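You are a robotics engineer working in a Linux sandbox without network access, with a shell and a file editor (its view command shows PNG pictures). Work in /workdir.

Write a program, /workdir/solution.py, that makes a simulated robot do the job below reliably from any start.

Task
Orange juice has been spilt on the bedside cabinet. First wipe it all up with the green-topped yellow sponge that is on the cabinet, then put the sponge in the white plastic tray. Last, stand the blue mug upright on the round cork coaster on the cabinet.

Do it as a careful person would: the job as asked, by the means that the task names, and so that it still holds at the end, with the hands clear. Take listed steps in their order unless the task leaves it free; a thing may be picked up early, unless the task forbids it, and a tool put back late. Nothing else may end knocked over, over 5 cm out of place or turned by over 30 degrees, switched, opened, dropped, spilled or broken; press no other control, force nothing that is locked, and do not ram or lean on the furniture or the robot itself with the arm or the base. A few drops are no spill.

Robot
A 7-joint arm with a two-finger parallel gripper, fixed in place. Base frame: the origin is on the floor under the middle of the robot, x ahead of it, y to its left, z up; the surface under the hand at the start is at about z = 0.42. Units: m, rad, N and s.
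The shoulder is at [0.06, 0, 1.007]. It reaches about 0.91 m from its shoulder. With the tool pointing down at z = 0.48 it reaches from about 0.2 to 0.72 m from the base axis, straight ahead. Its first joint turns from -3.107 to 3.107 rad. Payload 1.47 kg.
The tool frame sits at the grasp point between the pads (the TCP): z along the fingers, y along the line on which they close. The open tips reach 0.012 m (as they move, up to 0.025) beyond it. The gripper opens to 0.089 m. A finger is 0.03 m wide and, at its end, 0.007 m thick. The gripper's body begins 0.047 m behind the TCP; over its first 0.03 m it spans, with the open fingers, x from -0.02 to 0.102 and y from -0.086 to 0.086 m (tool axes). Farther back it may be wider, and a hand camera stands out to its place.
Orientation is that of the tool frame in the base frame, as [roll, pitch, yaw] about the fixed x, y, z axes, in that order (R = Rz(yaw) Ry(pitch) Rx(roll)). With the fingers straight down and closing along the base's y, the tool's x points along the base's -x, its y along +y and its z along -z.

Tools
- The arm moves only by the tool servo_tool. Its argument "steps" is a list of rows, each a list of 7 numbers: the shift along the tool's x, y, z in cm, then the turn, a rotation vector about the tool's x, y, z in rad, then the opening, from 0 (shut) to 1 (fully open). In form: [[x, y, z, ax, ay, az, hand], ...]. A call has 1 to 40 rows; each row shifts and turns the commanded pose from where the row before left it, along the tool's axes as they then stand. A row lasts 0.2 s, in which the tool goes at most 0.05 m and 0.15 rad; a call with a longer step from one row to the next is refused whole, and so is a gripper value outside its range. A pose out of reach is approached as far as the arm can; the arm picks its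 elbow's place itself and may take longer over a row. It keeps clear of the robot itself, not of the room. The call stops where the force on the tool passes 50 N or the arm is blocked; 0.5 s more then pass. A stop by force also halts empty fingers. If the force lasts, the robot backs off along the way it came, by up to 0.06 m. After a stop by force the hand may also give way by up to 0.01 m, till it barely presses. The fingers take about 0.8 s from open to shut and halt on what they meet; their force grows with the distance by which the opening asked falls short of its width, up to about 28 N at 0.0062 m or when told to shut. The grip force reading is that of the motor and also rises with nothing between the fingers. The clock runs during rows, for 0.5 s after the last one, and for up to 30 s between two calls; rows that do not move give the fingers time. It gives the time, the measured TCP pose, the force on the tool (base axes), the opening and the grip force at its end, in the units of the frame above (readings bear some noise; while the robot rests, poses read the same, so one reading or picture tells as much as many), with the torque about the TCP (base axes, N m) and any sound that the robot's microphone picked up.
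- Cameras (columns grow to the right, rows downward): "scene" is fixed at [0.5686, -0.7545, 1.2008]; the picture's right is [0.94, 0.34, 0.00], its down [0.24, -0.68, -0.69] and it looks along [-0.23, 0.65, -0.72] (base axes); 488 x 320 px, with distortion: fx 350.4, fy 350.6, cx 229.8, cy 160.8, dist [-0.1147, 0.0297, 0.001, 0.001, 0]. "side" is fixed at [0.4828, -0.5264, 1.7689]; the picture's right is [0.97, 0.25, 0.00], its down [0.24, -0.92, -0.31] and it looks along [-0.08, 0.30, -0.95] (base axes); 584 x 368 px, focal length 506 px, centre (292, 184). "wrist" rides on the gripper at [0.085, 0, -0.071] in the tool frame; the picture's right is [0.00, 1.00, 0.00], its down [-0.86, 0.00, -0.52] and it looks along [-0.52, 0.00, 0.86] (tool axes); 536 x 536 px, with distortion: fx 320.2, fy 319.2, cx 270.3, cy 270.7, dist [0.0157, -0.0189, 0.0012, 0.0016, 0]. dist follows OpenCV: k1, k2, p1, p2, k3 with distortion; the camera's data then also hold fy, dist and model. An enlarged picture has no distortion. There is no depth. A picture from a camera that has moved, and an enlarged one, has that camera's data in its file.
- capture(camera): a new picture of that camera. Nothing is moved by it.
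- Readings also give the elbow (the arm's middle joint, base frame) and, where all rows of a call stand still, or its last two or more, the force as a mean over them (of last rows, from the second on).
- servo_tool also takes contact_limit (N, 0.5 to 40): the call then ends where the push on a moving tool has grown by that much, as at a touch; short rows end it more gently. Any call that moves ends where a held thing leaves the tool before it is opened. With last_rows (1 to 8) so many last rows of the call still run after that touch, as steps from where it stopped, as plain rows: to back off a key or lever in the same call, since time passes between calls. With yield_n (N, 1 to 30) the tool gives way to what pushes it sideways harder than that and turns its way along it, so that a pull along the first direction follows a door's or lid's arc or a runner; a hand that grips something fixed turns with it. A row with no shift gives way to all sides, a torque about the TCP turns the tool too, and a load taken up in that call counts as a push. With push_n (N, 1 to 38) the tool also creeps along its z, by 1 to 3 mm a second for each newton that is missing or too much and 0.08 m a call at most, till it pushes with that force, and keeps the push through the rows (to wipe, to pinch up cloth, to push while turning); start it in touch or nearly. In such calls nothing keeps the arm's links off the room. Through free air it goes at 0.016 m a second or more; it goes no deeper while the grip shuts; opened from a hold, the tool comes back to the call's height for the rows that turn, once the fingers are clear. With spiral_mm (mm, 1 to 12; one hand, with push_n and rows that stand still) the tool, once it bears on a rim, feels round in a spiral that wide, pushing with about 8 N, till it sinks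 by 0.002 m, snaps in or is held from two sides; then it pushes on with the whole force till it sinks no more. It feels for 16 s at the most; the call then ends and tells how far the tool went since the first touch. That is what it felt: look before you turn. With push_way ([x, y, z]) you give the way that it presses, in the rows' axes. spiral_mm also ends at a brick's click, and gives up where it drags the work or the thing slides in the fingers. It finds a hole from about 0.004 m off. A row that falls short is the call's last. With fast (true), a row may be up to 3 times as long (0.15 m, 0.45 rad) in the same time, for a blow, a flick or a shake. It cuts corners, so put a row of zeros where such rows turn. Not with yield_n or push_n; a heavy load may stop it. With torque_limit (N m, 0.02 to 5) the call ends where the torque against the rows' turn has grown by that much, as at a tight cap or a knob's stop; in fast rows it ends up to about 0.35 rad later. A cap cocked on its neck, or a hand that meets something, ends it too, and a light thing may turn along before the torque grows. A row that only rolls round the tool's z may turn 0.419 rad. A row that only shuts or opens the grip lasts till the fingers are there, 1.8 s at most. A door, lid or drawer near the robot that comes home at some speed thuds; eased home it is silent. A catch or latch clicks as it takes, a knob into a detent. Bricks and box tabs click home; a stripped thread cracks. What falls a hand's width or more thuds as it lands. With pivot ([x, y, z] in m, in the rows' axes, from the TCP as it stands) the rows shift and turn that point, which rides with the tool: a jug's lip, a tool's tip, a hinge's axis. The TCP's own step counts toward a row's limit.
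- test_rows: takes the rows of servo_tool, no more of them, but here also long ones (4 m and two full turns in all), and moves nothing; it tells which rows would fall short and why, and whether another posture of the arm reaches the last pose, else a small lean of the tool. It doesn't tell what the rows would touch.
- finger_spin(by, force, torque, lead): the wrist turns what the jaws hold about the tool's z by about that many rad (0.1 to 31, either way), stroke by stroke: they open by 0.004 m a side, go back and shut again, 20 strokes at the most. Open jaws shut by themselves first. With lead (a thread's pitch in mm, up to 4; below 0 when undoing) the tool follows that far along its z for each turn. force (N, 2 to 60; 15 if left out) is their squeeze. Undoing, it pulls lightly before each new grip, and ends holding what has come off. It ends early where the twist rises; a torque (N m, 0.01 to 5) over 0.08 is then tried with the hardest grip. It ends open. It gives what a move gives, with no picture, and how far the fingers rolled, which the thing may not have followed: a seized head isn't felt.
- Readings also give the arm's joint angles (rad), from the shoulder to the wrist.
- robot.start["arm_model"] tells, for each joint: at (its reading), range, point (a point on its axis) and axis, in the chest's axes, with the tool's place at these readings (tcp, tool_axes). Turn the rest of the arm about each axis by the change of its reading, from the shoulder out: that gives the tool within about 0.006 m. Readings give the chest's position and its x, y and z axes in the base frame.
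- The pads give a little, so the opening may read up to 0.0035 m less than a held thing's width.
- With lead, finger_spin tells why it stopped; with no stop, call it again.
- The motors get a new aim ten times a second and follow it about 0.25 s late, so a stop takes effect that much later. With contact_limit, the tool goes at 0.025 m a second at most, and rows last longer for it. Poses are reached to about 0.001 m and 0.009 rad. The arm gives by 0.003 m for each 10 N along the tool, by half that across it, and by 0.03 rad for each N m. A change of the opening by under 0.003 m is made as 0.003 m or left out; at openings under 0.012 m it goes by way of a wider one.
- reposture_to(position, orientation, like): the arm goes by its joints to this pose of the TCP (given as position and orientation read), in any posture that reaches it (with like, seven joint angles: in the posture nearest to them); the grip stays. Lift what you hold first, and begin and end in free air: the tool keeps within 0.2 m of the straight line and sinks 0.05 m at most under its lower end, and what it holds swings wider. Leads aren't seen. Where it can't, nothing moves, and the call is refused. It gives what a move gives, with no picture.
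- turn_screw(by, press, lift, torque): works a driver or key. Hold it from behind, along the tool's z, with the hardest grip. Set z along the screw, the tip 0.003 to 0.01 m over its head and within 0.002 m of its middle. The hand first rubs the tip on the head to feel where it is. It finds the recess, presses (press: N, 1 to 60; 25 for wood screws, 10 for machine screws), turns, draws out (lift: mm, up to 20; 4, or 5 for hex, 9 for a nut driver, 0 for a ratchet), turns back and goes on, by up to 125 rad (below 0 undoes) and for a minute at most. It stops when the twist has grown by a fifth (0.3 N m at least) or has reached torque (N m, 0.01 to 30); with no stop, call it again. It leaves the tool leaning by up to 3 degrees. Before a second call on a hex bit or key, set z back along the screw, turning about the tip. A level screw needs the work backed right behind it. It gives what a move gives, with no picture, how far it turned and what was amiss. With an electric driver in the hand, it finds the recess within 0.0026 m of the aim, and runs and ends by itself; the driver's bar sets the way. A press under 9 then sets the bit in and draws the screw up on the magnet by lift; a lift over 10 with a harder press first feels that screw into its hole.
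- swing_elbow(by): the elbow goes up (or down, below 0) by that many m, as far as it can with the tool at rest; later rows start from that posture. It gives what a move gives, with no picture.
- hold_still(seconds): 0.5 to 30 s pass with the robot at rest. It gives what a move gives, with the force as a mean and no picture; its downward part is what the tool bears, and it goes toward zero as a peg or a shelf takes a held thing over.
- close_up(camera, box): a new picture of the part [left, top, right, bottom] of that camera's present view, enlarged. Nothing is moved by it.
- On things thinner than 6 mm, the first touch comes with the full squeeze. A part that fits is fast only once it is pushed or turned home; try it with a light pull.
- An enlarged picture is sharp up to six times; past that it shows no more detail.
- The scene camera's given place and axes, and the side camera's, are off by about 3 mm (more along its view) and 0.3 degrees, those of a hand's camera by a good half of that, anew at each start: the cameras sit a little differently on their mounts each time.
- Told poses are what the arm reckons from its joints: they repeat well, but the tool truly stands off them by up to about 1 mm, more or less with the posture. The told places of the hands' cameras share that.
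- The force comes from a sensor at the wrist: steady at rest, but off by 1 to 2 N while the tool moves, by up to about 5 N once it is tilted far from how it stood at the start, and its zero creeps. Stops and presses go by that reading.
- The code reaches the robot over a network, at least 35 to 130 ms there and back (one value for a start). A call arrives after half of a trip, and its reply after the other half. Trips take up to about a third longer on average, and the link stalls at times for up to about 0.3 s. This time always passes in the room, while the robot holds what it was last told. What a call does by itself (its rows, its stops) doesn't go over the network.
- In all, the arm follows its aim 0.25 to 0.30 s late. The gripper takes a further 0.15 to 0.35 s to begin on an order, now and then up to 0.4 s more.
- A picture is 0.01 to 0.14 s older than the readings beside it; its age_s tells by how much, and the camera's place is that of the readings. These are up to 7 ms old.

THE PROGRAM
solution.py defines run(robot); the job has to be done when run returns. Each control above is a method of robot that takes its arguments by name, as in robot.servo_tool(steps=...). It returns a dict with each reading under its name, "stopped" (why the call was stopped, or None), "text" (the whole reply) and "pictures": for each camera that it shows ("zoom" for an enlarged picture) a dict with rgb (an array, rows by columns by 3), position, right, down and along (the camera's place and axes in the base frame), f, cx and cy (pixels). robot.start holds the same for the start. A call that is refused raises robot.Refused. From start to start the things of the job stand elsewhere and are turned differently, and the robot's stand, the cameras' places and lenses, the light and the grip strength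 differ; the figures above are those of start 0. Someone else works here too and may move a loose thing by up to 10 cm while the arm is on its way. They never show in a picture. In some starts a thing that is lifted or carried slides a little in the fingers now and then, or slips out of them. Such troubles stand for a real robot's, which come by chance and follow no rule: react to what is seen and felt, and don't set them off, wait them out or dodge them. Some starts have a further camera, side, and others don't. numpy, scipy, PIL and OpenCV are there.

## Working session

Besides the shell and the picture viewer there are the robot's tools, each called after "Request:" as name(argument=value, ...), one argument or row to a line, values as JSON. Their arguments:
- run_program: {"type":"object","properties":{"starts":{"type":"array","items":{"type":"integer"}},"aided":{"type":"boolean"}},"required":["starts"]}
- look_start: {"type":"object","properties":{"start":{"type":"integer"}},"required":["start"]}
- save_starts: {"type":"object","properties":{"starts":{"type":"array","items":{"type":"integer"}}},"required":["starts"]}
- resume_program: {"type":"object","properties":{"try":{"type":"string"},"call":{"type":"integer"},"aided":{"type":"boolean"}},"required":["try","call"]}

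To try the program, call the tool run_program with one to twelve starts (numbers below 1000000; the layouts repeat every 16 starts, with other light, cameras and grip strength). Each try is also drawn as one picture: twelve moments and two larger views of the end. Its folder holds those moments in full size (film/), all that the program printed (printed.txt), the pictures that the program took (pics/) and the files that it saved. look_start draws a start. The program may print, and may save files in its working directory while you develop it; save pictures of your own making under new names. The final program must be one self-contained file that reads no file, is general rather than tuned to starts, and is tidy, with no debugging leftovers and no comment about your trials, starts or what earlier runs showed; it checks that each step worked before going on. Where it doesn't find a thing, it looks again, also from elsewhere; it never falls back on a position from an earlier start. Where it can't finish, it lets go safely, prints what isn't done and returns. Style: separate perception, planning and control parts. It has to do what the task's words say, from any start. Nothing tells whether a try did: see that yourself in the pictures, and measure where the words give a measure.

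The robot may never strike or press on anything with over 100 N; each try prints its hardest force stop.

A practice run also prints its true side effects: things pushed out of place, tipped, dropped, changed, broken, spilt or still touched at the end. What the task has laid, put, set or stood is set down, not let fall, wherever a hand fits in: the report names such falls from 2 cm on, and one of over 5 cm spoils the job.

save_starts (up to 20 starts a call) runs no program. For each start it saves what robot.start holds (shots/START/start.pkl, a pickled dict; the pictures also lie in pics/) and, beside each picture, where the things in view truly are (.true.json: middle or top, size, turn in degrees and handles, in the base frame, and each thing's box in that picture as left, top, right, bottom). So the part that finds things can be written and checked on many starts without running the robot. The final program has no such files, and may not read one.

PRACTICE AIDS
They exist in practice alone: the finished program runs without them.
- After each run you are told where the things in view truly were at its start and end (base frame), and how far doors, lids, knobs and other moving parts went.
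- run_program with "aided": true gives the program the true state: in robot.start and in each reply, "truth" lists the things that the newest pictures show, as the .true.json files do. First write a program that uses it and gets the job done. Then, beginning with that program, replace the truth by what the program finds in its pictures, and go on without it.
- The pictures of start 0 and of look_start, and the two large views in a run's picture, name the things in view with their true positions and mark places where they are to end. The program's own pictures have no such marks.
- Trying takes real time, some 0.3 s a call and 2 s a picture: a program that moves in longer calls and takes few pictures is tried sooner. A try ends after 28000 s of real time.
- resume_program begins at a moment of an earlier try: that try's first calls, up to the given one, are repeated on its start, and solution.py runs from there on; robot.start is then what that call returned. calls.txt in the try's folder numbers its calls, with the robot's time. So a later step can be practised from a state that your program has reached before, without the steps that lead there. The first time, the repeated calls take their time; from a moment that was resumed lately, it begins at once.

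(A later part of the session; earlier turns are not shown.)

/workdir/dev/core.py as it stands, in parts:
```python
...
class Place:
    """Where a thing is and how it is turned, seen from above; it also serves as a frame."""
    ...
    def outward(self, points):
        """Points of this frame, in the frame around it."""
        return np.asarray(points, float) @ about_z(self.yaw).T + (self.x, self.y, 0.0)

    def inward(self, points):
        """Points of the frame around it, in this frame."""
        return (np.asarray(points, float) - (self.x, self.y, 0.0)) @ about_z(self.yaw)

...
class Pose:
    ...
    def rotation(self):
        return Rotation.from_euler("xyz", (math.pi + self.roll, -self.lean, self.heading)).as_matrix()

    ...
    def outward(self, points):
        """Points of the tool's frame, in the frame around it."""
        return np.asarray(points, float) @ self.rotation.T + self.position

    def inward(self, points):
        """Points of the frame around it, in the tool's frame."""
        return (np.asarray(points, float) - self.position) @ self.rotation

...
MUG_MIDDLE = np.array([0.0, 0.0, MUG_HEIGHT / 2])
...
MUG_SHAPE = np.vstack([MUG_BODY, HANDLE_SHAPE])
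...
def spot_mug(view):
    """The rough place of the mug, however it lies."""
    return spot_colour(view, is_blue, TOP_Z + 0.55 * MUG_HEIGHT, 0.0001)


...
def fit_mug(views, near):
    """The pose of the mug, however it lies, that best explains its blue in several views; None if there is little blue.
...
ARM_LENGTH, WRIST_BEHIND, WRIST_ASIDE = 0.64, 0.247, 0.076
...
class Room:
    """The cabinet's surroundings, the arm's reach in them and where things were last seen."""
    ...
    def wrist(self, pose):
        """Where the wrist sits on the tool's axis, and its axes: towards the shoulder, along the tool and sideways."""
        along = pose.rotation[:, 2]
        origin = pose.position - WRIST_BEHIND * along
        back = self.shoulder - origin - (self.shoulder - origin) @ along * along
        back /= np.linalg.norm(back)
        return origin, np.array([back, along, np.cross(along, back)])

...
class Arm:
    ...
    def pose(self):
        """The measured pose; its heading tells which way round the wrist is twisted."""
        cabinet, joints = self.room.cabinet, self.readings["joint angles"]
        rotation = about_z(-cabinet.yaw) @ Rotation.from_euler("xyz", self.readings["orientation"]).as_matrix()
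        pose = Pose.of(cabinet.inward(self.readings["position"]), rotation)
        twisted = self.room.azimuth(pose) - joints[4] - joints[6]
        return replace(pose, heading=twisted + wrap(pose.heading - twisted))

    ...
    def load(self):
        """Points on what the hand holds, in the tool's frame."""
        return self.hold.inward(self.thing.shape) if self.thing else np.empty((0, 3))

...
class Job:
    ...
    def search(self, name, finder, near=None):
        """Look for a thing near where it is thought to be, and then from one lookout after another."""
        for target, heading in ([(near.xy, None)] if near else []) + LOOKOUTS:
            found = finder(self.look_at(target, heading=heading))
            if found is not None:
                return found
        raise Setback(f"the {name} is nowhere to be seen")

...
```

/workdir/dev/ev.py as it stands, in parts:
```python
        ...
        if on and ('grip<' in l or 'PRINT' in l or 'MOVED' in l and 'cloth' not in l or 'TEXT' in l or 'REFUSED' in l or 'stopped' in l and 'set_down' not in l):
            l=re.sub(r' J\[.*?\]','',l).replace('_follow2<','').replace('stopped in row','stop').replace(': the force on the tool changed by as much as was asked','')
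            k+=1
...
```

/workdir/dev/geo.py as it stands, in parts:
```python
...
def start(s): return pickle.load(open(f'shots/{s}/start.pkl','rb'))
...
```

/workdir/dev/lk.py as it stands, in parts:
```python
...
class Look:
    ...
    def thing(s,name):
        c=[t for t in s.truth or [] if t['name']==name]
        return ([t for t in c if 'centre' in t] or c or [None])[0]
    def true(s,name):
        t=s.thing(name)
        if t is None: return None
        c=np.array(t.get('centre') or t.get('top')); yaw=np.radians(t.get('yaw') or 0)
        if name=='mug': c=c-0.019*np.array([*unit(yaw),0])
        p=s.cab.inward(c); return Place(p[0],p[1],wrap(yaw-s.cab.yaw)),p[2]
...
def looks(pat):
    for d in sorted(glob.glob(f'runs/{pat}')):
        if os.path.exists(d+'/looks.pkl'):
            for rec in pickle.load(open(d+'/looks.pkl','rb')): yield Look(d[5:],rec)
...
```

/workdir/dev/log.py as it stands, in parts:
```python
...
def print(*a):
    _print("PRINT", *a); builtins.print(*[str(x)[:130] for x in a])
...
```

```bash
cd /workdir && cat > dev/t17.py <<'EOF'
import sys,time; sys.path.insert(0,'dev')
from lk import *
def show(m): 
    mid=m.outward(MUG_MIDDLE); return f"mid {np.round(mid,3)} axis {np.round(m.rotation[:,2],2)} handle {np.round(m.rotation[:,0],2)}"
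for pat in ('021_*','022_*'):
  by={}
  for l in looks(pat): by.setdefault(l.run,[]).append(l)
  for r,ls in by.items():
    for i,l in enumerate(ls):
        if 'take_fallen_mug' in l.who and l.who.startswith('look<take_fallen'):
            three=[x for x in ls[:i] if x.who=='look<look_at<right_mug'][-3:]
            near=spot_mug(three[1].view)
            a=fit_mug([x.view for x in three],near)
            b=fit_mug([x.view for x in three]+[l.view],Place(*a.outward(MUG_MIDDLE)[:2]))
            t=l.thing('mug') or three[1].thing('mug'); c=l.cab.inward(t['centre']); h=l.cab.inward(t['handles'][0])
            print(r,l.n,'diff',np.round(np.abs(a.outward(MUG_SHAPE)-b.outward(MUG_SHAPE)).max(),3),'tilt',t['tilt'])
            for m in (a,b): print('    ',show(m),'err',np.round((m.outward((0.019,0,0.0475))-c)*1000),'h',np.round(m.inward(h),3))
EOF
python3 dev/t17.py
```

```text
021_start5 70 diff 0.003 tilt 89
     mid [-0.168 -0.138  0.458] axis [-0.95  0.3   0.11] handle [0.31 0.73 0.61] err [-2.  1.  0.] h [0.072 0.002 0.057]
     mid [-0.167 -0.137  0.459] axis [-0.95  0.29  0.09] handle [0.29 0.76 0.58] err [-2.  3.  1.] h [ 0.071 -0.     0.055]
021_start7 72 diff 0.011 tilt 89
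     mid [-0.067 -0.261  0.457] axis [ 0.98  0.21 -0.02] handle [-0.18  0.91  0.38] err [ 1.  2. -1.] h [0.072 0.002 0.053]
     mid [-0.067 -0.261  0.461] axis [0.97 0.19 0.12] handle [-0.22  0.9   0.37] err [1. 2. 3.] h [ 0.07  -0.001  0.054]
021_start7 104 diff 0.005 tilt 89
     mid [-0.062  0.297  0.457] axis [ 0.43 -0.9  -0.02] handle [ 0.84  0.4  -0.36] err [ 2. -0. -2.] h [0.07  0.002 0.053]
     mid [-0.061  0.298  0.461] axis [ 0.44 -0.9  -0.03] handle [ 0.83  0.42 -0.35] err [2. 1. 2.] h [ 0.07  -0.003  0.056]
022_start2 71 diff 0.005 tilt 89
     mid [-0.157 -0.153  0.451] axis [-0.66  0.74  0.11] handle [-0.65 -0.64  0.42] err [-2.  1. -8.] h [0.076 0.008 0.057]
     mid [-0.157 -0.154  0.455] axis [-0.65  0.75  0.1 ] handle [-0.66 -0.62  0.42] err [-2.  1. -4.] h [0.074 0.004 0.055]
022_start2 103 diff 0.053 tilt 89
     mid [-0.003  0.278  0.448] axis [-1.    0.03  0.07] handle [-0.07 -0.27 -0.96] err [ -2.  13. -21.] h [0.039 0.058 0.053]
     mid [-0.     0.278  0.456] axis [-1.    0.04 -0.02] handle [-0.03 -0.91 -0.42] err [ 2.  1. -3.] h [0.072 0.002 0.057]
022_start5 71 diff 0.005 tilt 89
     mid [-0.137 -0.14   0.457] axis [-0.84  0.54  0.11] handle [0.4  0.46 0.79] err [-2.  1. -0.] h [0.072 0.001 0.058]
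     mid [-0.136 -0.14   0.459] axis [-0.86  0.51  0.06] handle [0.35 0.48 0.8 ] err [-2.  1.  2.] h [0.071 0.003 0.055]
022_start5 100 diff 0.151 tilt 89
     mid [-0.11   0.248  0.455] axis [ 0.06  1.   -0.07] handle [0.04 0.07 1.  ] err [15. -2. 23.] h [-0.03  -0.062  0.045]
     mid [-0.11   0.248  0.457] axis [ 0.05  1.   -0.06] handle [ 0.22 -0.07 -0.97] err [ 18.  -5. -12.] h [0.015 0.068 0.045]
022_start5 123 diff 0.104 tilt 89
     mid [-0.11   0.247  0.456] axis [ 0.06  0.99 -0.1 ] handle [-0.01 -0.1  -1.  ] err [ 14.  -6. -14.] h [0.03  0.063 0.046]
     mid [-0.11   0.249  0.457] axis [-0.08 -0.99  0.08] handle [-0.88  0.03 -0.47] err [-2. -1. -3.] h [ 0.07  -0.003  0.052]
022_start5 145 diff 0.104 tilt 89
     mid [-0.11   0.248  0.456] axis [ 0.07  1.   -0.07] handle [-0.06 -0.06 -1.  ] err [ 13.  -4. -14.] h [0.033 0.061 0.044]
     mid [-0.11   0.249  0.457] axis [-0.07 -0.99  0.08] handle [-0.89  0.03 -0.46] err [-2. -1. -3.] h [ 0.07  -0.002  0.052]
022_start5 167 diff 0.116 tilt 89
     mid [-0.11   0.248  0.455] axis [ 0.06  1.   -0.07] handle [0.09 0.07 0.99] err [15. -2. 23.] h [-0.034 -0.06   0.045]
     mid [-0.11   0.249  0.457] axis [-0.05 -1.    0.01] handle [-0.88  0.04 -0.48] err [-3. -1. -3.] h [ 0.069 -0.003  0.053]
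022_start5 189 diff 0.104 tilt 89
     mid [-0.11   0.247  0.457] axis [ 0.06  0.99 -0.09] handle [-0.35 -0.06 -0.94] err [  7.  -5. -12.] h [0.05  0.049 0.046]
     mid [-0.11   0.249  0.457] axis [-0.08 -0.99  0.07] handle [-0.88  0.03 -0.48] err [-3. -1. -3.] h [ 0.07  -0.004  0.052]
022_start5 211 diff 0.103 tilt 89
     mid [-0.11   0.248  0.456] axis [ 0.06  0.99 -0.09] handle [ 0.2  -0.1  -0.98] err [ 18.  -5. -14.] h [0.015 0.067 0.045]
     mid [-0.109  0.249  0.457] axis [-0.08 -0.99  0.08] handle [-0.89  0.03 -0.46] err [-2. -1. -3.] h [ 0.07  -0.002  0.052]
022_start5 233 diff 0.104 tilt 89
     mid [-0.11   0.248  0.457] axis [ 0.08  0.99 -0.08] handle [-0.24 -0.06 -0.97] err [ 10.  -4. -13.] h [0.044 0.054 0.044]
     mid [-0.11   0.249  0.456] axis [-0.07 -0.99  0.08] handle [-0.89  0.03 -0.46] err [-3. -2. -3.] h [ 0.07  -0.002  0.052]
022_start8 71 diff 0.006 tilt 89
     mid [-0.112 -0.298  0.461] axis [-0.82 -0.57  0.05] handle [-0.51  0.69 -0.51] err [-1. -0.  0.] h [ 0.073 -0.004  0.054]
     mid [-0.114 -0.297  0.46 ] axis [-0.83 -0.56  0.04] handle [-0.48  0.67 -0.57] err [-2.  1. -2.] h [ 0.069 -0.008  0.054]
022_start8 99 diff 0.005 tilt 89
     mid [-0.07   0.284  0.46 ] axis [-0.16 -0.99 -0.  ] handle [-0.86  0.14 -0.48] err [-1.  1. -0.] h [ 0.072 -0.002  0.057]
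     mid [-0.068  0.283  0.457] axis [-0.15 -0.99 -0.02] handle [-0.87  0.14 -0.47] err [ 0.  0. -3.] h [ 0.072 -0.004  0.056]
```

```bash
cd /workdir && sed -n 113,150p runs/022_start2/log.txt | sed 's/_follow2<//; s/ o0.* J/ J/' | cut -c1-190; python3 - <<'EOF'
import pickle,numpy as np
s=pickle.load(open('/workdir/shots/2/start.pkl','rb')); m=s['arm_model']
for k in m: print(k,np.round(m[k],3).tolist())
EOF
```

```text
94 t191 move<travel n18 [-0.000 0.260 0.709 h90 l-0.00] J[-0.1, 0.5, 0.5, 2.4, -0.6, 0.4, -0.7] W0.164 
95 t192 straighten<travel<look_at n0 [-0.000 0.260 0.709 h90 l0.00] J[0.2, 0.4, 0.2, 2.4, -0.2, 0.4, -0.9] W0.182 
96 t194 move<travel n5 [-0.005 0.306 0.710 h90 l0.00] J[0.3, 0.5, 0.2, 2.3, -0.3, 0.4, -0.8] W0.179 
97 look<look_at<right_mug wrist 
98 t202 move<travel n19 [-0.040 0.260 0.710 h-4 l0.60] J[0.3, 0.7, 0.5, 2.7, 0.8, -0.9, -0.1] W0.062 
99 t204 straighten<travel<take_fallen_mug n0 [-0.040 0.260 0.710 h-4 l0.60] J[0.8, 0.6, 0.0, 2.7, 0.6, -0.7, 0.3] W0.063 
100 t205 straighten<travel<take_fallen_mug n0 [-0.040 0.260 0.710 h-4 l0.60] J[1.1, 0.6, -0.3, 2.8, 0.5, -0.7, 0.5] W0.061 
101 t206 straighten<travel<take_fallen_mug n0 [-0.040 0.260 0.710 h-4 l0.60] J[1.3, 0.6, -0.5, 2.8, 0.3, -0.7, 0.7] W0.061 
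102 t209 move<travel n11 [-0.079 0.276 0.516 h-5 l0.60] J[1.6, 1.5, -0.5, 2.4, 0.2, -0.8, 1.5] W-0.021 
103 look<take_fallen_mug<right_mug wrist 
PRINT Setback: the mug is not where it was
104 t217 feel<recover n17 [-0.079 0.277 0.580 h-5 l0.60] J[1.6, 1.3, -0.6, 2.6, 0.1, -0.8, 1.4] W-0.003 
105 t221 move<travel n19 [-0.000 0.011 0.711 h-5 l-0.00] J[0.6, 1.0, -1.1, 2.1, -1.9, -0.9, 2.0] W0.084 
106 t222 straighten<travel<look_at n0 [-0.000 0.011 0.711 h-5 l0.00] J[0.6, 1.0, -1.1, 2.1, -1.9, -0.9, 2.0] W0.084 
107 t224 move<travel n5 [0.038 0.010 0.710 h-5 l0.00] J[0.6, 1.1, -1.1, 1.9, -2.0, -1.0, 2.1] W0.037 
108 look<look_at<search wrist 
109 look<right_mug<stand_mug scene 
110 t227 move<travel n13 [0.039 0.260 0.710 h-5 l0.00] J[1.0, 1.2, -1.1, 1.7, -2.0, -1.1, 2.8] W0.021 
111 t228 straighten<travel<look_at n0 [0.038 0.260 0.710 h-5 l0.00] J[1.1, 1.2, -1.1, 1.7, -1.9, -1.1, 2.8] W0.022 
112 t230 move<travel n4 [0.033 0.274 0.711 h-5 l-0.00] J[1.1, 1.2, -1.1, 1.7, -1.9, -1.1, 2.8] W0.029 
113 look<look_at<search wrist 
114 t232 move<travel n17 [0.000 0.256 0.710 h-30 l0.00] J[1.3, 1.5, -1.4, 1.9, -1.6, -1.4, 3.1] W0.058 
     TEXT out of reach, approached as far as the arm can: row 7 (row 7: joint 7 at its end (1 is at the shoulder); short by 0.001 m and 0.052 rad)
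PRINT Setback: the arm did not get where it was sent
115 t235 move<travel n13 [0.039 -0.005 0.709 h-30 l-0.00] J[0.7, 1.4, -1.4, 1.9, -1.6, -1.3, 2.5] W0.046 
116 t236 straighten<travel<look_at n0 [0.039 -0.004 0.709 h-30 l-0.00] J[0.6, 1.4, -1.3, 1.9, -1.7, -1.3, 2.5] W0.046 
117 t238 move<travel n4 [0.034 -0.005 0.710 h-30 l-0.00] J[0.6, 1.4, -1.3, 1.9, -1.7, -1.3, 2.4] W0.053 
118 look<look_at<search wrist 
119 look<right_mug<stand_mug scene 
120 t241 move<travel n13 [0.039 0.235 0.709 h-30 l-0.00] J[1.2, 1.6, -1.4, 1.8, -1.5, -1.5, 3.1] W0.018 
     TEXT out of reach, approached as far as the arm can: row 11 (row 11: joint 7 at its end (1 is at the shoulder); short by 0.025 m and 0.0 rad)
PRINT Setback: the arm did not get where it was sent
121 t244 move<travel n13 [0.040 -0.006 0.710 h-30 l-0.00] J[0.6, 1.4, -1.4, 1.9, -1.6, -1.3, 2.4] W0.046 
122 t245 straighten<travel<look_at n0 [0.040 -0.006 0.710 h-30 l-0.00] J[0.6, 1.4, -1.3, 1.9, -1.7, -1.3, 2.5] W0.046 
123 t247 move<travel n4 [0.034 -0.005 0.710 h-30 l-0.00] J[0.7, 1.4, -1.3, 1.9, -1.7, -1.3, 2.4] W0.052 
124 look<look_at<search wrist 
125 look<right_mug<stand_mug scene 
126 t250 move<travel n13 [0.040 0.239 0.710 h-29 l-0.00] J[1.2, 1.6, -1.5, 1.8, -1.5, -1.5, 3.1] W0.018 
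at [-1.344, 0.554, 1.322, 2.592, -0.992, 0.654, -2.324]
range [[-3.054, 3.054], [-2.025, 2.059], [-3.054, 3.054], [-0.052, 3.159], [-3.054, 3.054], [-1.658, 3.107], [-3.054, 3.054]]
point [[0.06, 0.0, 0.0], [0.06, 0.0, 0.0], [0.095, -0.15, 0.249], [0.147, -0.15, 0.242], [0.36, -0.017, -0.003], [0.36, -0.017, -0.003], [0.412, 0.038, -0.1]]
axis [[0.0, 0.0, 1.0], [0.974, 0.225, 0.0], [0.118, -0.513, 0.85], [0.055, 0.858, 0.51], [0.417, 0.444, -0.793], [-0.73, 0.684, -0.0], [0.001, 0.0, -1.0]]Traceback (most recent call last):
  File "<stdin>", line 3, in <module>
    return _wrapfunc(a, 'round', decimals=decimals, out=out)
    return _wrapit(obj, method, *args, **kwds)
    result = getattr(arr, method)(*args, **kwds)
numpy._core._exceptions._UFuncOutputCastingError: Cannot cast ufunc 'multiply' output from dtype('float64') to dtype('bool') with casting rule 'same_kind'
```

```bash
cd /workdir && cat > dev/t18.py <<'EOF'
import re,glob,numpy as np
rows=[]
for d in sorted(glob.glob('runs/0[12]*')):
    try: L=open(d+'/log.txt').read().split('\n')
    except: continue
    J=[(eval(m.group(1)),l) for l in L if (m:=re.search(r' J(\[[^\]]*\])',l))]
    if not J: continue
    A=np.array([j for j,_ in J]); i=A[:,5].argmin()
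    if d[5:8]>='016': print(d[5:],'minJ6',A[i,5],'maxJ4',A[:,3].max(),'max|J5|',np.abs(A[5:,4]).max(),'max|J3|',np.abs(A[5:,2]).max(), re.sub(r' o0.* J',' J',J[i][1]).replace('_follow2<','')[:130] if A[i,5]<-0.15 else '')
EOF
python3 dev/t18.py; python3 - <<'EOF'
import pickle,glob,json,numpy as np
for s in range(16):
    try:
        T=json.load(open(glob.glob(f'/workdir/shots/{s}/pics/*scene*.true.json')[0]))
    except Exception as e: print(s,e); continue
    T=T if isinstance(T,list) else T.get('things',T)
    print(s,[(t['name'][:8],np.round(t.get('centre') or t.get('top'),2).tolist()) for t in T if 'tray' in t['name']][:1],end=' ')
EOF
```

```text
017_start0 minJ6 -0.4 maxJ4 2.5 max|J5| 1.0 max|J3| 0.5 28 t74 rub<wipe_up n40 [-0.162 0.263 0.456 h180 l-0.01] J[0.8, 1.3, -0.3, 2.2, -0.7, -0.4, -1.8] W0.097 
017_start1 minJ6 -0.4 maxJ4 2.7 max|J5| 2.3 max|J3| 0.6 23 t45 feel<wipe_up n13 [-0.144 0.217 0.462 h0 l0.00] J[0.4, 1.2, 0.1, 2.3, 0.2, -0.4, 0.3] W0.076 stopped in row 10: the force on
017_start10 minJ6 -0.6 maxJ4 2.9 max|J5| 1.0 max|J3| 0.4 30 t93 rub<wipe_up n9 [-0.140 0.209 0.456 h-90 l-0.01] J[0.2, 1.3, 0.3, 2.3, 0.6, -0.6, 1.3] W0.026 
017_start14 minJ6 -0.5 maxJ4 2.7 max|J5| 0.9 max|J3| 0.5 26 t64 rub<wipe_up n40 [-0.150 0.228 0.456 h180 l-0.00] J[0.7, 1.3, -0.2, 2.3, -0.3, -0.5, -2.2] W0.029 
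017_start15 minJ6 -0.4 maxJ4 2.8 max|J5| 0.7 max|J3| 0.8 26 t57 rub<wipe_up n40 [-0.148 0.256 0.457 h-0 l0.01] J[0.7, 1.3, -0.0, 2.3, -0.0, -0.4, 0.7] W0.019 
017_start2 minJ6 -0.6 maxJ4 2.9 max|J5| 0.8 max|J3| 0.7 59 t142 move<travel<hover n39 [-0.042 0.100 0.591 h165 l-0.20] J[0.7, 1.0, -0.7, 2.5, -0.8, -0.6, -1.7] W0.132 
017_start3 minJ6 -0.6 maxJ4 2.1 max|J5| 1.0 max|J3| 0.9 62 t158 move<travel<hover n29 [-0.039 0.099 0.597 h25 l0.50] J[1.0, 1.1, -0.4, 1.8, -1.0, -0.6, 0.8] W0.180 
017_start5 minJ6 -0.1 maxJ4 2.6 max|J5| 2.2 max|J3| 3.1 
017_start6 minJ6 -0.4 maxJ4 2.7 max|J5| 1.4 max|J3| 0.5 27 t60 rub<wipe_up n40 [-0.092 0.196 0.456 h-90 l0.00] J[0.3, 1.2, 0.0, 2.3, 0.1, -0.4, 1.8] W0.077 
017_start7 minJ6 -0.3 maxJ4 2.4 max|J5| 0.9 max|J3| 0.5 28 t67 rub<wipe_up n40 [-0.162 0.298 0.458 h180 l-0.00] J[0.7, 1.2, -0.2, 2.1, -0.6, -0.3, -1.9] W0.101 
017_start8 minJ6 -0.3 maxJ4 2.7 max|J5| 0.9 max|J3| 0.4 20 t36 move<travel<wipe_up n10 [-0.144 0.211 0.490 h-0 l0.00] J[0.4, 1.1, 0.1, 2.3, 0.2, -0.3, 0.2] W0.080 
018_start21 minJ6 -0.1 maxJ4 3.0 max|J5| 0.6 max|J3| 0.3 
018_start28 minJ6 -0.4 maxJ4 2.8 max|J5| 0.9 max|J3| 0.4 23 t40 feel<wipe_up n13 [-0.140 0.213 0.463 h-0 l0.00] J[0.4, 1.2, 0.1, 2.3, 0.3, -0.4, 0.1] W0.059 stopped in row 9: the force on
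018_start5 minJ6 -0.1 maxJ4 3.0 max|J5| 0.5 max|J3| 0.3 
019_start0 minJ6 -0.4 maxJ4 2.9 max|J5| 1.0 max|J3| 0.7 46 t81 move<travel n29 [-0.041 0.100 0.590 h162 l-0.20] J[0.5, 0.9, -0.6, 2.4, -1.0, -0.4, -1.7] W0.151 
019_start1 minJ6 0.0 maxJ4 2.6 max|J5| 0.4 max|J3| 0.5 
019_start10 minJ6 -0.1 maxJ4 2.5 max|J5| 0.6 max|J3| 0.5 
019_start11 minJ6 -0.1 maxJ4 2.8 max|J5| 0.8 max|J3| 0.7 
019_start2 minJ6 -0.1 maxJ4 2.9 max|J5| 0.9 max|J3| 0.7 
019_start3 minJ6 0.1 maxJ4 1.9 max|J5| 0.7 max|J3| 1.0 
019_start4 minJ6 -0.3 maxJ4 2.8 max|J5| 0.5 max|J3| 0.4 19 t34 feel<close_in n13 [0.004 0.186 0.455 h-5 l0.00] J[0.3, 1.2, 0.1, 2.1, 0.4, -0.3, -0.0] W0.100 
019_start5 minJ6 -0.3 maxJ4 2.8 max|J5| 0.6 max|J3| 0.6 24 t40 feel<set_down n15 [0.002 -0.007 0.507 h90 l-0.01] J[-0.2, 1.1, -0.1, 2.3, -0.5, -0.3, -1.4] W0.097 
019_start6 minJ6 -0.1 maxJ4 2.9 max|J5| 0.7 max|J3| 0.6 
019_start7 minJ6 0.0 maxJ4 2.4 max|J5| 0.7 max|J3| 0.6 
019_start8 minJ6 0.0 maxJ4 2.6 max|J5| 0.6 max|J3| 0.5 
019_start9 minJ6 -0.3 maxJ4 2.7 max|J5| 0.5 max|J3| 0.4 23 t38 feel<set_down n8 [0.000 -0.005 0.483 h90 l-0.00] J[-0.2, 1.1, -0.1, 2.2, -0.3, -0.3, -1.5] W0.106 
020_start100 minJ6 -1.3 maxJ4 2.7 max|J5| 1.7 max|J3| 1.0 63 t172 move<travel<hover n40 [0.001 0.100 0.591 h175 l-0.39] J[1.3, 1.7, -1.0, 2.6, -0.6, -1.3, -1.4] W0.094 
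020_start105 minJ6 -1.1 maxJ4 3.0 max|J5| 0.6 max|J3| 0.9 63 t159 move<travel<hover n40 [-0.003 0.100 0.596 h161 l-0.40] J[1.3, 1.5, -0.9, 2.6, -0.6, -1.1, -1.2] W0.095 
020_start107 minJ6 -0.6 maxJ4 2.9 max|J5| 0.8 max|J3| 0.7 60 t140 move<travel<hover n38 [-0.040 0.100 0.590 h169 l-0.20] J[0.6, 1.0, -0.7, 2.5, -0.8, -0.6, -1.9] W0.098 
020_start108 minJ6 -0.5 maxJ4 2.5 max|J5| 1.1 max|J3| 0.5 33 t100 rub<wipe_up n40 [-0.163 0.232 0.456 h180 l-0.01] J[0.8, 1.3, -0.3, 2.2, -0.8, -0.5, -1.8] W0.088 
020_start109 minJ6 -0.6 maxJ4 2.8 max|J5| 1.0 max|J3| 0.6 62 t160 move<travel<hover n39 [-0.041 0.100 0.590 h167 l-0.20] J[0.7, 1.0, -0.6, 2.5, -0.8, -0.6, -1.9] W0.095 
020_start112 minJ6 -0.4 maxJ4 2.7 max|J5| 0.8 max|J3| 0.4 26 t48 feel<wipe_up n13 [-0.144 0.216 0.461 h-0 l0.00] J[0.4, 1.2, 0.1, 2.3, 0.2, -0.4, 0.2] W0.057 stopped in row 10: the force o
021_start11 minJ6 -0.3 maxJ4 2.9 max|J5| 2.3 max|J3| 0.7 47 t91 move<travel n26 [-0.069 0.167 0.590 h133 l-0.20] J[0.8, 0.9, -0.5, 2.6, -0.6, -0.3, -1.2] W0.094 
021_start5 minJ6 -0.3 maxJ4 2.9 max|J5| 0.7 max|J3| 0.6 24 t40 feel<set_down n15 [0.003 -0.007 0.508 h90 l0.00] J[-0.2, 1.1, -0.1, 2.3, -0.5, -0.3, -1.4] W0.098 
021_start7 minJ6 -0.8 maxJ4 2.6 max|J5| 1.7 max|J3| 0.9 76 t155 move<travel n40 [-0.040 0.246 0.568 h114 l0.06] J[1.0, 1.3, -0.8, 2.1, -1.2, -0.8, -0.1] W0.168 
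022_start1 minJ6 0.0 maxJ4 2.6 max|J5| 2.9 max|J3| 0.7 
022_start2 minJ6 -1.5 maxJ4 2.8 max|J5| 2.0 max|J3| 1.5 120 t241 move<travel n13 [0.039 0.235 0.709 h-30 l-0.00] J[1.2, 1.6, -1.4, 1.8, -1.5, -1.5, 3.1] W0.018 
022_start5 minJ6 -0.3 maxJ4 3.0 max|J5| 0.9 max|J3| 1.1 24 t40 feel<set_down n15 [0.003 -0.008 0.508 h90 l-0.00] J[-0.2, 1.1, -0.1, 2.3, -0.5, -0.3, -1.4] W0.099 
022_start7 minJ6 0.0 maxJ4 2.4 max|J5| 0.6 max|J3| 0.6 
022_start8 minJ6 -0.1 maxJ4 2.5 max|J5| 1.8 max|J3| 0.9 
0 [('white pl', [0.5, -0.09, 0.45])] 1 [('white pl', [0.5, -0.09, 0.45])] 2 [('white pl', [0.45, -0.09, 0.45])] 3 [('white pl', [0.52, 0.4, 0.45])] 4 [('white pl', [0.4, -0.09, 0.45])] 5 [('white pl', [0.4, -0.09, 0.45])] 6 [('white pl', [0.45, -0.09, 0.45])] 7 [('white pl', [0.5, -0.09, 0.45])] 8 [('white pl', [0.5, -0.09, 0.45])] 9 [('white pl', [0.4, -0.09, 0.45])] 10 [('white pl', [0.45, -0.09, 0.45])] 11 [('white pl', [0.45, -0.09, 0.45])] 12 [('white pl', [0.5, -0.09, 0.45])] 13 [('white pl', [0.45, -0.09, 0.45])] 14 [('white pl', [0.45, -0.09, 0.45])] 15 [('white pl', [0.45, -0.09, 0.45])] 
```

```bash
cd /workdir && grep -n "" runs/020_start100/log.txt | sed -n '56,90p' | sed 's/_follow2<//; s/ o0.* J/ J/' | cut -c1-170; grep -n "" runs/021_start7/log.txt | sed -n '88,104p' | sed 's/_follow2<//; s/ o0.* J/ J/' | cut -c1-170
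```

```text
56:56 t153 feel<close_in<take_mug n10 [-0.127 -0.300 0.545 h-45 l-0.40] J[-0.8, 1.1, -0.2, 1.8, 0.2, 0.7, -0.3] W0.113 
57:57 look<close_in<take_mug wrist 
58:58 t157 feel<close_in<take_mug n15 [-0.129 -0.298 0.491 h-45 l-0.40] J[-0.8, 1.2, -0.2, 1.7, 0.2, 0.6, -0.3] W0.063 
59:59 t159 grip<take_mug<stand_mug n3 [-0.129 -0.298 0.491 h-45 l-0.40] J[-0.8, 1.2, -0.2, 1.7, 0.2, 0.6, -0.3] W0.062 
60:60 look<check_hold<take_mug wrist hold [0.0, 0.0, 0.07, 0.785, -0.4, 0.0]
61:61 t162 move<take_mug<stand_mug n9 [-0.130 -0.298 0.592 h-45 l-0.40] J[-0.8, 0.9, -0.2, 1.9, 0.2, 0.7, -0.3] W0.157 
62:62 look<check_hold<take_mug wrist hold [-0.005, -0.005, 0.066, 0.785, -0.39, 0.0]
63:63 t172 move<travel<hover n40 [0.001 0.100 0.591 h175 l-0.39] J[1.3, 1.7, -1.0, 2.6, -0.6, -1.3, -1.4] W0.094 
64:64 t173 move<travel<hover n1 [0.001 0.100 0.591 h175 l-0.39] J[1.3, 1.7, -1.0, 2.6, -0.6, -1.3, -1.4] W0.094 
65:65 t174 straighten<travel<hover n0 [0.000 0.100 0.591 h175 l-0.39] J[0.9, 1.2, -0.7, 2.6, -0.4, -1.0, -2.1] W0.038 
66:66 t175 straighten<travel<hover n0 [0.000 0.100 0.591 h175 l-0.39] J[0.7, 1.1, -0.5, 2.7, -0.3, -0.9, -2.3] W0.023 
67:67 t178 move<travel<hover n11 [0.136 0.269 0.592 h175 l-0.39] J[0.8, 1.0, -0.4, 2.2, -0.2, -0.3, -2.2] W0.118 
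68:68 look<check_hold<hover wrist hold [-0.005, -0.005, 0.066, 0.785, -0.39, 0.0]
69:69 look<stand_mug<_run_code wrist hold [-0.005, -0.005, 0.066, 0.785, -0.39, 0.0]
70:70 t182 move<travel<hover n8 [0.039 0.261 0.591 h170 l-0.39] J[1.0, 1.0, -0.4, 2.4, -0.0, -0.4, -2.1] W0.067 
71:71 t183 move<travel<hover n6 [0.123 0.293 0.592 h170 l-0.40] J[0.9, 1.0, -0.4, 2.2, -0.1, -0.2, -2.1] W0.134 
72:72 look<check_hold<hover wrist hold [-0.005, -0.005, 0.066, 0.785, -0.39, 0.0]
73:73 t188 feel<set_down<stand_mug n16 [0.143 0.300 0.537 h170 l-0.38] J[0.9, 1.2, -0.4, 2.0, -0.1, -0.2, -2.1] W0.109 
74:74 look<check_hold<set_down wrist hold [-0.005, -0.005, 0.066, 0.785, -0.39, 0.0]
75:75 t191 feel<set_down<stand_mug n8 [0.147 0.307 0.512 h170 l-0.40] J[0.9, 1.3, -0.4, 1.9, -0.1, -0.2, -2.1] W0.088 
76:76 look<check_hold<set_down wrist hold [-0.005, -0.005, 0.066, 0.785, -0.39, 0.0]
77:77 t193 feel<set_down<stand_mug n10 [0.147 0.307 0.503 h170 l-0.39] J[0.9, 1.3, -0.4, 1.8, -0.1, -0.2, -2.1] W0.086 stopped in row 4: the force on the tool changed by 
78:78 t194 feel<set_down<stand_mug n8 [0.148 0.307 0.503 h170 l-0.39] J[0.9, 1.3, -0.4, 1.8, -0.1, -0.2, -2.1] W0.087 stopped in row 2: the force on the tool changed by a
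79:79 look<check_hold<set_down wrist hold [-0.005, -0.005, 0.066, 0.785, -0.39, 0.0]
80:80 t196 grip<release<set_down n3 [0.148 0.307 0.503 h170 l-0.39] J[0.9, 1.3, -0.4, 1.8, -0.1, -0.2, -2.1] W0.087 
81:81 t200 feel<set_down<stand_mug n14 [0.147 0.308 0.554 h170 l-0.39] J[0.9, 1.1, -0.4, 2.0, -0.1, -0.2, -2.1] W0.106 
82:82 t202 move<travel<look_at n8 [0.113 0.328 0.710 h170 l-0.39] J[1.1, 0.6, -0.5, 2.3, -0.2, 0.0, -2.1] W0.124 
83:83 t204 move<travel<look_at n7 [0.103 0.297 0.709 h170 l0.00] J[0.5, 0.5, -0.0, 2.2, 0.0, 0.5, -2.5] W0.094 
84:84 look<look_at<stand_mug wrist 
85:PRINT Done: the juice is wiped up, the sponge is in the tray and the mug stands on the coaster.
88:76 t155 move<travel n40 [-0.040 0.246 0.568 h114 l0.06] J[1.0, 1.3, -0.8, 2.1, -1.2, -0.8, -0.1] W0.168 
89:      truth mug [-0.025, 0.255, 0.57] 23.0 tilt 86
90:77 t156 move<travel n3 [-0.040 0.259 0.568 h121 l0.06] J[1.0, 1.3, -0.8, 2.0, -1.2, -0.8, -0.1] W0.159 
91:      truth mug [-0.027, 0.271, 0.57] 31.0 tilt 86
92:78 t158 straighten<travel<park n0 [-0.040 0.259 0.568 h121 l0.07] J[0.5, 1.0, -0.3, 2.1, -1.1, -0.4, -0.6] W0.191 
93:79 t159 move<travel n5 [-0.091 0.280 0.563 h121 l0.07] J[0.7, 1.0, -0.4, 2.3, -0.9, -0.5, -0.7] W0.132 
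94:      truth mug [-0.077, 0.291, 0.565] 31.0 tilt 86
95:80 t163 feel<set_down n16 [-0.090 0.280 0.504 h121 l0.07] J[0.8, 1.2, -0.4, 2.2, -0.8, -0.6, -0.7] W0.125 
96:      truth mug [-0.076, 0.292, 0.506] 31.0 tilt 86
97:81 t166 feel<set_down n8 [-0.090 0.280 0.479 h121 l0.07] J[0.7, 1.3, -0.4, 2.1, -0.7, -0.6, -0.7] W0.123 
98:      truth mug [-0.076, 0.291, 0.481] 30.0 tilt 86
99:82 t167 feel<set_down n10 [-0.090 0.280 0.465 h121 l0.07] J[0.7, 1.4, -0.4, 2.1, -0.7, -0.6, -0.7] W0.123 stopped in row 5: the force on the tool changed by as much as
100:      truth mug [-0.076, 0.291, 0.468] 30.0 tilt 88
101:83 t168 feel<set_down n7 [-0.089 0.280 0.464 h121 l0.07] J[0.7, 1.4, -0.4, 2.0, -0.7, -0.6, -0.7] W0.123 stopped in row 2: the force on the tool changed by as much as
102:84 t170 grip<release n3 [-0.089 0.280 0.465 h121 l0.07] J[0.7, 1.4, -0.4, 2.0, -0.7, -0.6, -0.7] W0.123 
103:      MOVED mug [-0.069, 0.294, 0.463] 29.0 tilt 89
104:85 t173 feel<set_down n14 [-0.090 0.280 0.514 h121 l0.07] J[0.7, 1.2, -0.4, 2.2, -0.8, -0.6, -0.7] W0.123 
```

```bash
cd /workdir && cat > dev/t19.py <<'EOF'
import sys,re; sys.path.insert(0,'dev')
from lk import *
def bend(room,pose):
    origin, axes = room.wrist(pose)
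    way = origin + WRIST_ASIDE*axes[0] - room.shoulder
    L=np.linalg.norm(way); a,b=0.298,0.351
    fore = math.asin(-way[2]/L) + math.acos(min(1,(b*b+L*L-a*a)/(2*b*L))) + 0.2225
    tool = math.atan2(-axes[1][2], axes[1][:2] @ way[:2]/np.linalg.norm(way[:2]))
    return tool-fore, np.linalg.norm(origin[:2]-room.shoulder[:2])
if __name__=='__main__':
  out=[]
  for l in looks('02*'):
    if 'get_bearings' in l.who or l.cam!='wrist': continue
    room=Room(l.cab); J=l.st['joint angles']; out.append((*bend(room,l.pose),J[5],J[4],J[2],l.pose.lean,l.run,l.n))
  out.sort()
  for o in out[:25]+out[25::30]: print(np.round(o[:6],2),o[6:])
EOF
python3 dev/t19.py
```

```text
[-0.99  0.26 -0.8   0.18 -0.48  0.6 ] ('022_start2', 103)
[-0.61  0.3  -0.61  0.48 -0.01  0.3 ] ('020_start100', 18)
[-0.55  0.3  -0.56  0.52 -0.02  0.3 ] ('020_start100', 16)
[-0.36  0.42 -0.31 -0.33 -0.47 -0.4 ] ('020_start105', 78)
[-0.35  0.4  -0.33 -0.44 -0.53 -0.4 ] ('020_start105', 67)
[-0.35  0.4  -0.33 -0.44 -0.53 -0.4 ] ('020_start105', 68)
[-0.35  0.42 -0.3  -0.34 -0.48 -0.4 ] ('020_start105', 75)
[-0.34  0.42 -0.3  -0.35 -0.49 -0.4 ] ('020_start105', 73)
[-0.32  0.43 -0.3  -0.24 -0.39 -0.39] ('020_start100', 68)
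[-0.32  0.43 -0.3  -0.24 -0.39 -0.39] ('020_start100', 69)
[-0.29  0.42 -0.25 -0.39 -0.51 -0.4 ] ('020_start105', 71)
[-0.26  0.43 -0.23 -0.1  -0.4  -0.4 ] ('020_start100', 72)
[-0.26  0.46 -0.22 -0.1  -0.36 -0.39] ('020_start100', 79)
[-0.26  0.45 -0.22 -0.11 -0.36 -0.38] ('020_start100', 74)
[-0.25  0.46 -0.21 -0.09 -0.36 -0.4 ] ('020_start100', 76)
[-0.23  0.49  0.34 -1.83  0.22 -0.41] ('021_start11', 102)
[-0.22  0.49  0.34 -1.81  0.23 -0.41] ('021_start11', 99)
[-0.22  0.48  0.34 -1.8   0.24 -0.4 ] ('021_start11', 97)
[-0.2   0.47  0.33 -1.74  0.26 -0.4 ] ('021_start11', 90)
[-0.2   0.47  0.33 -1.74  0.26 -0.4 ] ('021_start11', 91)
[-0.19  0.29 -0.09  0.72  0.53  0.44] ('022_start5', 167)
[-0.18  0.47  0.34 -1.71  0.25 -0.4 ] ('021_start11', 95)
[-0.16  0.38 -0.16 -0.2  -0.04 -0.  ] ('021_start5', 16)
[-0.16  0.38 -0.16 -0.19 -0.03  0.  ] ('022_start5', 16)
[-0.16  0.5   0.39  1.75 -0.48 -0.4 ] ('022_start1', 95)
[-0.14  0.52  0.37  1.75 -0.44 -0.4 ] ('022_start1', 97)
[ 0.07  0.26  0.07  0.01 -0.05  0.  ] ('022_start5', 157)
[ 0.09  0.53  0.11 -0.1  -0.25 -0.3 ] ('020_start108', 72)
[ 0.13  0.3   0.14 -0.15  0.13  0.  ] ('022_start5', 175)
[ 0.19  0.34  0.19  0.08 -0.05  0.  ] ('022_start5', 127)
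[ 0.23  0.36  0.24 -0.1   0.09 -0.  ] ('021_start5', 128)
[ 0.27  0.39  0.27 -0.13  0.11  0.  ] ('021_start5', 11)
[ 0.3   0.41  0.32  0.28 -0.24 -0.  ] ('021_start7', 152)
[ 0.34  0.43  0.35 -0.17  0.13 -0.  ] ('021_start7', 265)
[ 0.36  0.44  0.38 -0.24  0.19 -0.  ] ('021_start7', 132)
[ 0.38  0.45  0.38 -0.06  0.05  0.  ] ('021_start7', 243)
[ 0.42  0.48  0.43 -0.1   0.08 -0.  ] ('022_start7', 53)
[ 0.48  0.51  0.48 -0.05  0.04 -0.  ] ('020_start112', 54)
[ 0.59  0.56  0.59 -0.03  0.03 -0.  ] ('020_start112', 84)
[ 0.85  0.66  0.86 -0.14  0.13 -0.  ] ('022_start7', 90)
```

```bash
cd /workdir && grep -E "^(7[0-9]|8[0-9]|9[0-9]|10[0-9]) t" runs/021_start11/log.txt | sed 's/_follow2<//; s/ o0.* J/ J/' | cut -c1-140; echo;  grep -E "^(8[0-9]|9[0-9]|10[0-9]) t" runs/022_start1/log.txt | sed 's/_follow2<//; s/ o0.* J/ J/' | cut -c1-140
```

```text
72 t137 move<travel n3 [-0.005 0.035 0.711 h90 l-0.00] J[-0.1, 0.3, 0.0, 2.5, -0.0, 0.3, -1.7] W0.233 
73 t139 move<travel n7 [-0.097 0.098 0.710 h90 l-0.00] J[0.0, 0.2, 0.0, 2.8, -0.0, 0.1, -1.5] W0.178 
75 t144 move<travel n16 [-0.070 0.039 0.710 h11 l-0.40] J[0.4, 0.4, -0.4, 2.4, 0.1, 0.7, -0.3] W0.198 
76 t145 straighten<travel<close_in n0 [-0.070 0.040 0.710 h11 l-0.41] J[-0.0, 0.4, -0.1, 2.4, -0.1, 0.8, -0.2] W0.200 
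77 t148 move<travel n8 [-0.096 0.039 0.589 h11 l-0.40] J[-0.0, 0.7, -0.1, 2.4, -0.1, 0.4, -0.1] W0.181 
79 t150 feel<reach_round n10 [-0.096 0.036 0.553 h11 l-0.40] J[-0.0, 0.9, -0.1, 2.3, -0.1, 0.3, -0.1] W0.169 
81 t154 feel<reach_round n15 [-0.096 0.036 0.498 h11 l-0.40] J[-0.0, 1.1, -0.1, 2.2, -0.1, 0.3, -0.1] W0.161 
82 t156 grip<take_mug n3 [-0.096 0.036 0.498 h11 l-0.40] J[-0.0, 1.1, -0.1, 2.2, -0.1, 0.3, -0.1] W0.160 
84 t159 move<take_mug n9 [-0.097 0.036 0.596 h11 l-0.40] J[-0.0, 0.7, -0.1, 2.4, -0.1, 0.4, -0.1] W0.184 
86 t167 move<travel n29 [0.001 0.260 0.594 h171 l-0.40] J[0.6, 0.8, -0.2, 2.1, -2.3, 0.1, -0.2] W0.131 
87 t168 straighten<travel<hover n0 [0.001 0.260 0.594 h171 l-0.40] J[0.1, 0.8, 0.3, 2.2, -2.2, 0.4, -0.6] W0.149 
88 t169 straighten<travel<hover n0 [0.001 0.260 0.594 h171 l-0.40] J[0.0, 0.8, 0.3, 2.2, -2.1, 0.5, -0.6] W0.153 
89 t172 move<travel n8 [0.132 0.266 0.595 h171 l-0.40] J[0.1, 1.0, 0.3, 1.8, -1.7, 0.3, -1.2] W0.058 
92 t175 move<travel n8 [0.040 0.260 0.595 h171 l-0.40] J[0.1, 0.9, 0.3, 2.1, -2.0, 0.4, -0.8] W0.127 
93 t176 straighten<travel<hover n0 [0.040 0.260 0.595 h171 l-0.40] J[0.1, 0.9, 0.3, 2.1, -2.0, 0.4, -0.8] W0.127 
94 t178 move<travel n6 [0.126 0.276 0.595 h171 l-0.40] J[0.1, 1.0, 0.2, 1.8, -1.7, 0.3, -1.2] W0.063 
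96 t182 feel<set_down n15 [0.137 0.273 0.540 h171 l-0.40] J[0.1, 1.2, 0.2, 1.7, -1.8, 0.3, -1.1] W0.048 
98 t185 feel<set_down n8 [0.142 0.276 0.516 h171 l-0.41] J[0.1, 1.3, 0.2, 1.6, -1.8, 0.3, -1.1] W0.045 
100 t188 feel<set_down n10 [0.142 0.276 0.499 h171 l-0.41] J[0.1, 1.3, 0.2, 1.5, -1.8, 0.3, -1.1] W0.044 stopped in row 7: the force on the 
101 t189 feel<set_down n6 [0.142 0.276 0.499 h171 l-0.41] J[0.1, 1.3, 0.2, 1.5, -1.8, 0.3, -1.1] W0.044 stopped in row 2: the force on the t
103 t192 grip<release n3 [0.141 0.276 0.499 h171 l-0.40] J[0.1, 1.3, 0.2, 1.5, -1.8, 0.3, -1.1] W0.043 
104 t195 feel<set_down n14 [0.141 0.276 0.549 h171 l-0.40] J[0.1, 1.2, 0.2, 1.7, -1.8, 0.3, -1.1] W0.046 
105 t198 move<travel n8 [0.116 0.292 0.710 h171 l-0.40] J[0.0, 0.7, 0.4, 2.0, -1.4, 0.4, -1.4] W0.092 
106 t200 move<travel n7 [0.111 0.281 0.710 h171 l-0.00] J[-0.2, 0.8, 0.7, 1.9, -0.8, 0.7, -2.1] W0.050 

80 t153 feel<reach_round n15 [-0.137 -0.290 0.490 h-44 l-0.40] J[-0.7, 1.3, -0.2, 1.4, 0.3, 0.8, -0.3] W0.055 
81 t155 grip<take_mug n3 [-0.136 -0.290 0.490 h-44 l-0.40] J[-0.7, 1.3, -0.2, 1.4, 0.3, 0.8, -0.3] W0.056 
83 t158 move<take_mug n9 [-0.137 -0.290 0.595 h-44 l-0.40] J[-0.6, 1.0, -0.3, 1.6, 0.3, 0.9, -0.3] W0.156 
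85 t164 move<travel n24 [-0.068 0.259 0.594 h-144 l-0.40] J[0.4, 0.8, 0.0, 2.2, 2.9, 0.2, 0.1] W0.170 
86 t166 straighten<travel<hover n0 [-0.068 0.259 0.594 h-144 l-0.40] J[0.7, 0.8, -0.2, 2.2, 2.6, 0.3, 0.5] W0.137 
87 t167 straighten<travel<hover n0 [-0.068 0.259 0.594 h-144 l-0.40] J[1.1, 0.9, -0.5, 2.3, 2.4, 0.5, 0.9] W0.116 
88 t168 straighten<travel<hover n0 [-0.068 0.260 0.594 h-144 l-0.40] J[1.1, 0.9, -0.5, 2.3, 2.4, 0.5, 0.9] W0.116 
89 t171 move<travel n11 [0.148 0.281 0.595 h-144 l-0.40] J[0.8, 1.2, -0.5, 1.6, 1.6, 0.4, 1.6] W0.083 
92 t174 move<travel n8 [0.040 0.260 0.595 h-144 l-0.40] J[0.9, 1.0, -0.4, 2.0, 2.1, 0.4, 1.2] W0.161 
93 t175 straighten<travel<hover n0 [0.040 0.260 0.595 h-144 l-0.40] J[0.9, 1.0, -0.5, 2.0, 2.1, 0.4, 1.2] W0.163 
94 t177 move<travel n6 [0.118 0.305 0.595 h-144 l-0.40] J[0.9, 1.1, -0.5, 1.7, 1.7, 0.4, 1.6] W0.103 
96 t181 feel<set_down n16 [0.134 0.316 0.541 h-144 l-0.40] J[0.8, 1.3, -0.4, 1.5, 1.7, 0.4, 1.6] W0.087 
98 t184 feel<set_down n8 [0.141 0.318 0.516 h-144 l-0.39] J[0.8, 1.4, -0.5, 1.4, 1.7, 0.4, 1.7] W0.067 
100 t187 feel<set_down n10 [0.142 0.319 0.496 h-141 l-0.40] J[0.8, 1.5, -0.4, 1.3, 1.7, 0.4, 1.6] W0.055 stopped in row 7: the force on the 
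101 t188 feel<set_down n5 [0.142 0.319 0.496 h-141 l-0.40] J[0.8, 1.5, -0.4, 1.3, 1.7, 0.4, 1.6] W0.055 stopped in row 2: the force on the t
103 t191 grip<release n3 [0.142 0.319 0.496 h-140 l-0.40] J[0.8, 1.5, -0.4, 1.3, 1.7, 0.4, 1.6] W0.056 
104 t194 feel<set_down n14 [0.142 0.319 0.546 h-140 l-0.40] J[0.8, 1.3, -0.5, 1.5, 1.7, 0.4, 1.6] W0.078 
105 t196 move<travel n8 [0.127 0.293 0.710 h-140 l-0.40] J[0.9, 0.9, -0.6, 1.9, 1.5, 0.5, 1.7] W0.107 
106 t198 move<travel n6 [0.121 0.221 0.710 h-140 l-0.25] J[0.9, 0.9, -0.7, 1.9, 1.2, 0.6, 1.8] W0.120 
```

```bash
cd /workdir && cat > dev/t20.py <<'EOF'
import re,glob,sys,numpy as np
rows=[]
for d in sorted(glob.glob('runs/0*')):
    if d[5:8]<sys.argv[1]: continue
    try: L=open(d+'/log.txt').read().split('\n')
    except: continue
    R=[(float(m.group(2)),eval(m.group(1)),l) for l in L if (m:=re.search(r' J(\[[^\]]*\]) W(-?[\d.]+)',l)) and 'get_bearings' not in l]
    if not R: continue
    w,j,l=min(R,key=lambda r:r[0])
    if w<0.03: print(d[5:],re.sub(r' o0.* J',' J',l).replace('_follow2<','')[:135])
EOF
python3 dev/t20.py 017
```

```text
017_start10 30 t93 rub<wipe_up n9 [-0.140 0.209 0.456 h-90 l-0.01] J[0.2, 1.3, 0.3, 2.3, 0.6, -0.6, 1.3] W0.026 
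017_start14 26 t64 rub<wipe_up n40 [-0.150 0.228 0.456 h180 l-0.00] J[0.7, 1.3, -0.2, 2.3, -0.3, -0.5, -2.2] W0.029 
017_start15 26 t57 rub<wipe_up n40 [-0.148 0.256 0.457 h-0 l0.01] J[0.7, 1.3, -0.0, 2.3, -0.0, -0.4, 0.7] W0.019 
017_start5 42 t93 rub<wipe_up n40 [-0.113 0.199 0.458 h45 l-0.14] J[-1.8, -1.4, 2.7, 2.2, 2.0, 0.5, -1.6] W0.019 stopped in row 18: the arm was bl
017_start8 55 t137 feel<close_in<take_mug n15 [-0.091 -0.335 0.480 h-12 l-0.00] J[-0.7, 1.3, -0.1, 1.5, 0.4, 0.3, -0.9] W0.025 
018_start21 23 t47 rub<wipe_up n40 [-0.162 0.270 0.456 h-0 l-0.29] J[0.4, 1.2, 0.2, 2.3, 0.2, -0.1, 0.3] W0.011 
018_start5 24 t51 rub<wipe_up n40 [-0.159 0.266 0.456 h-0 l-0.29] J[0.5, 1.2, 0.2, 2.3, 0.3, -0.1, 0.2] W0.014 
019_start8 42 t74 feel<close_in n15 [-0.089 -0.333 0.480 h-12 l-0.00] J[-0.8, 1.3, -0.1, 1.5, 0.2, 0.3, -0.8] W0.026 
020_start100 66 t175 straighten<travel<hover n0 [0.000 0.100 0.591 h175 l-0.39] J[0.7, 1.1, -0.5, 2.7, -0.3, -0.9, -2.3] W0.023 
020_start107 30 t76 rub<wipe_up n7 [-0.138 0.212 0.456 h90 l0.01] J[0.5, 1.3, -0.1, 2.3, -0.2, -0.5, -0.9] W0.013 
021_start5 71 t141 feel<reach_round n21 [-0.168 -0.142 0.469 h3 l-0.51] J[-0.9, 1.4, -0.0, 1.7, 0.1, 1.0, -0.9] W0.027 stopped in row 21: the forc
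021_start7 73 t142 feel<reach_round n21 [-0.066 -0.261 0.460 h-168 l-0.05] J[-0.8, 1.3, -0.0, 1.5, 0.4, 0.5, 1.8] W0.027 
022_start2 102 t209 move<travel n11 [-0.079 0.276 0.516 h-5 l0.60] J[1.6, 1.5, -0.5, 2.4, 0.2, -0.8, 1.5] W-0.021 
022_start5 77 t161 feel<set_down n17 [-0.057 0.280 0.503 h-102 l0.30] J[1.5, 1.3, -0.4, 2.3, 0.4, -0.0, 2.7] W-0.001 
022_start8 42 t73 feel<reach_round n15 [-0.089 -0.331 0.481 h-12 l-0.00] J[-0.8, 1.3, -0.1, 1.5, 0.2, 0.3, -0.8] W0.026 
```

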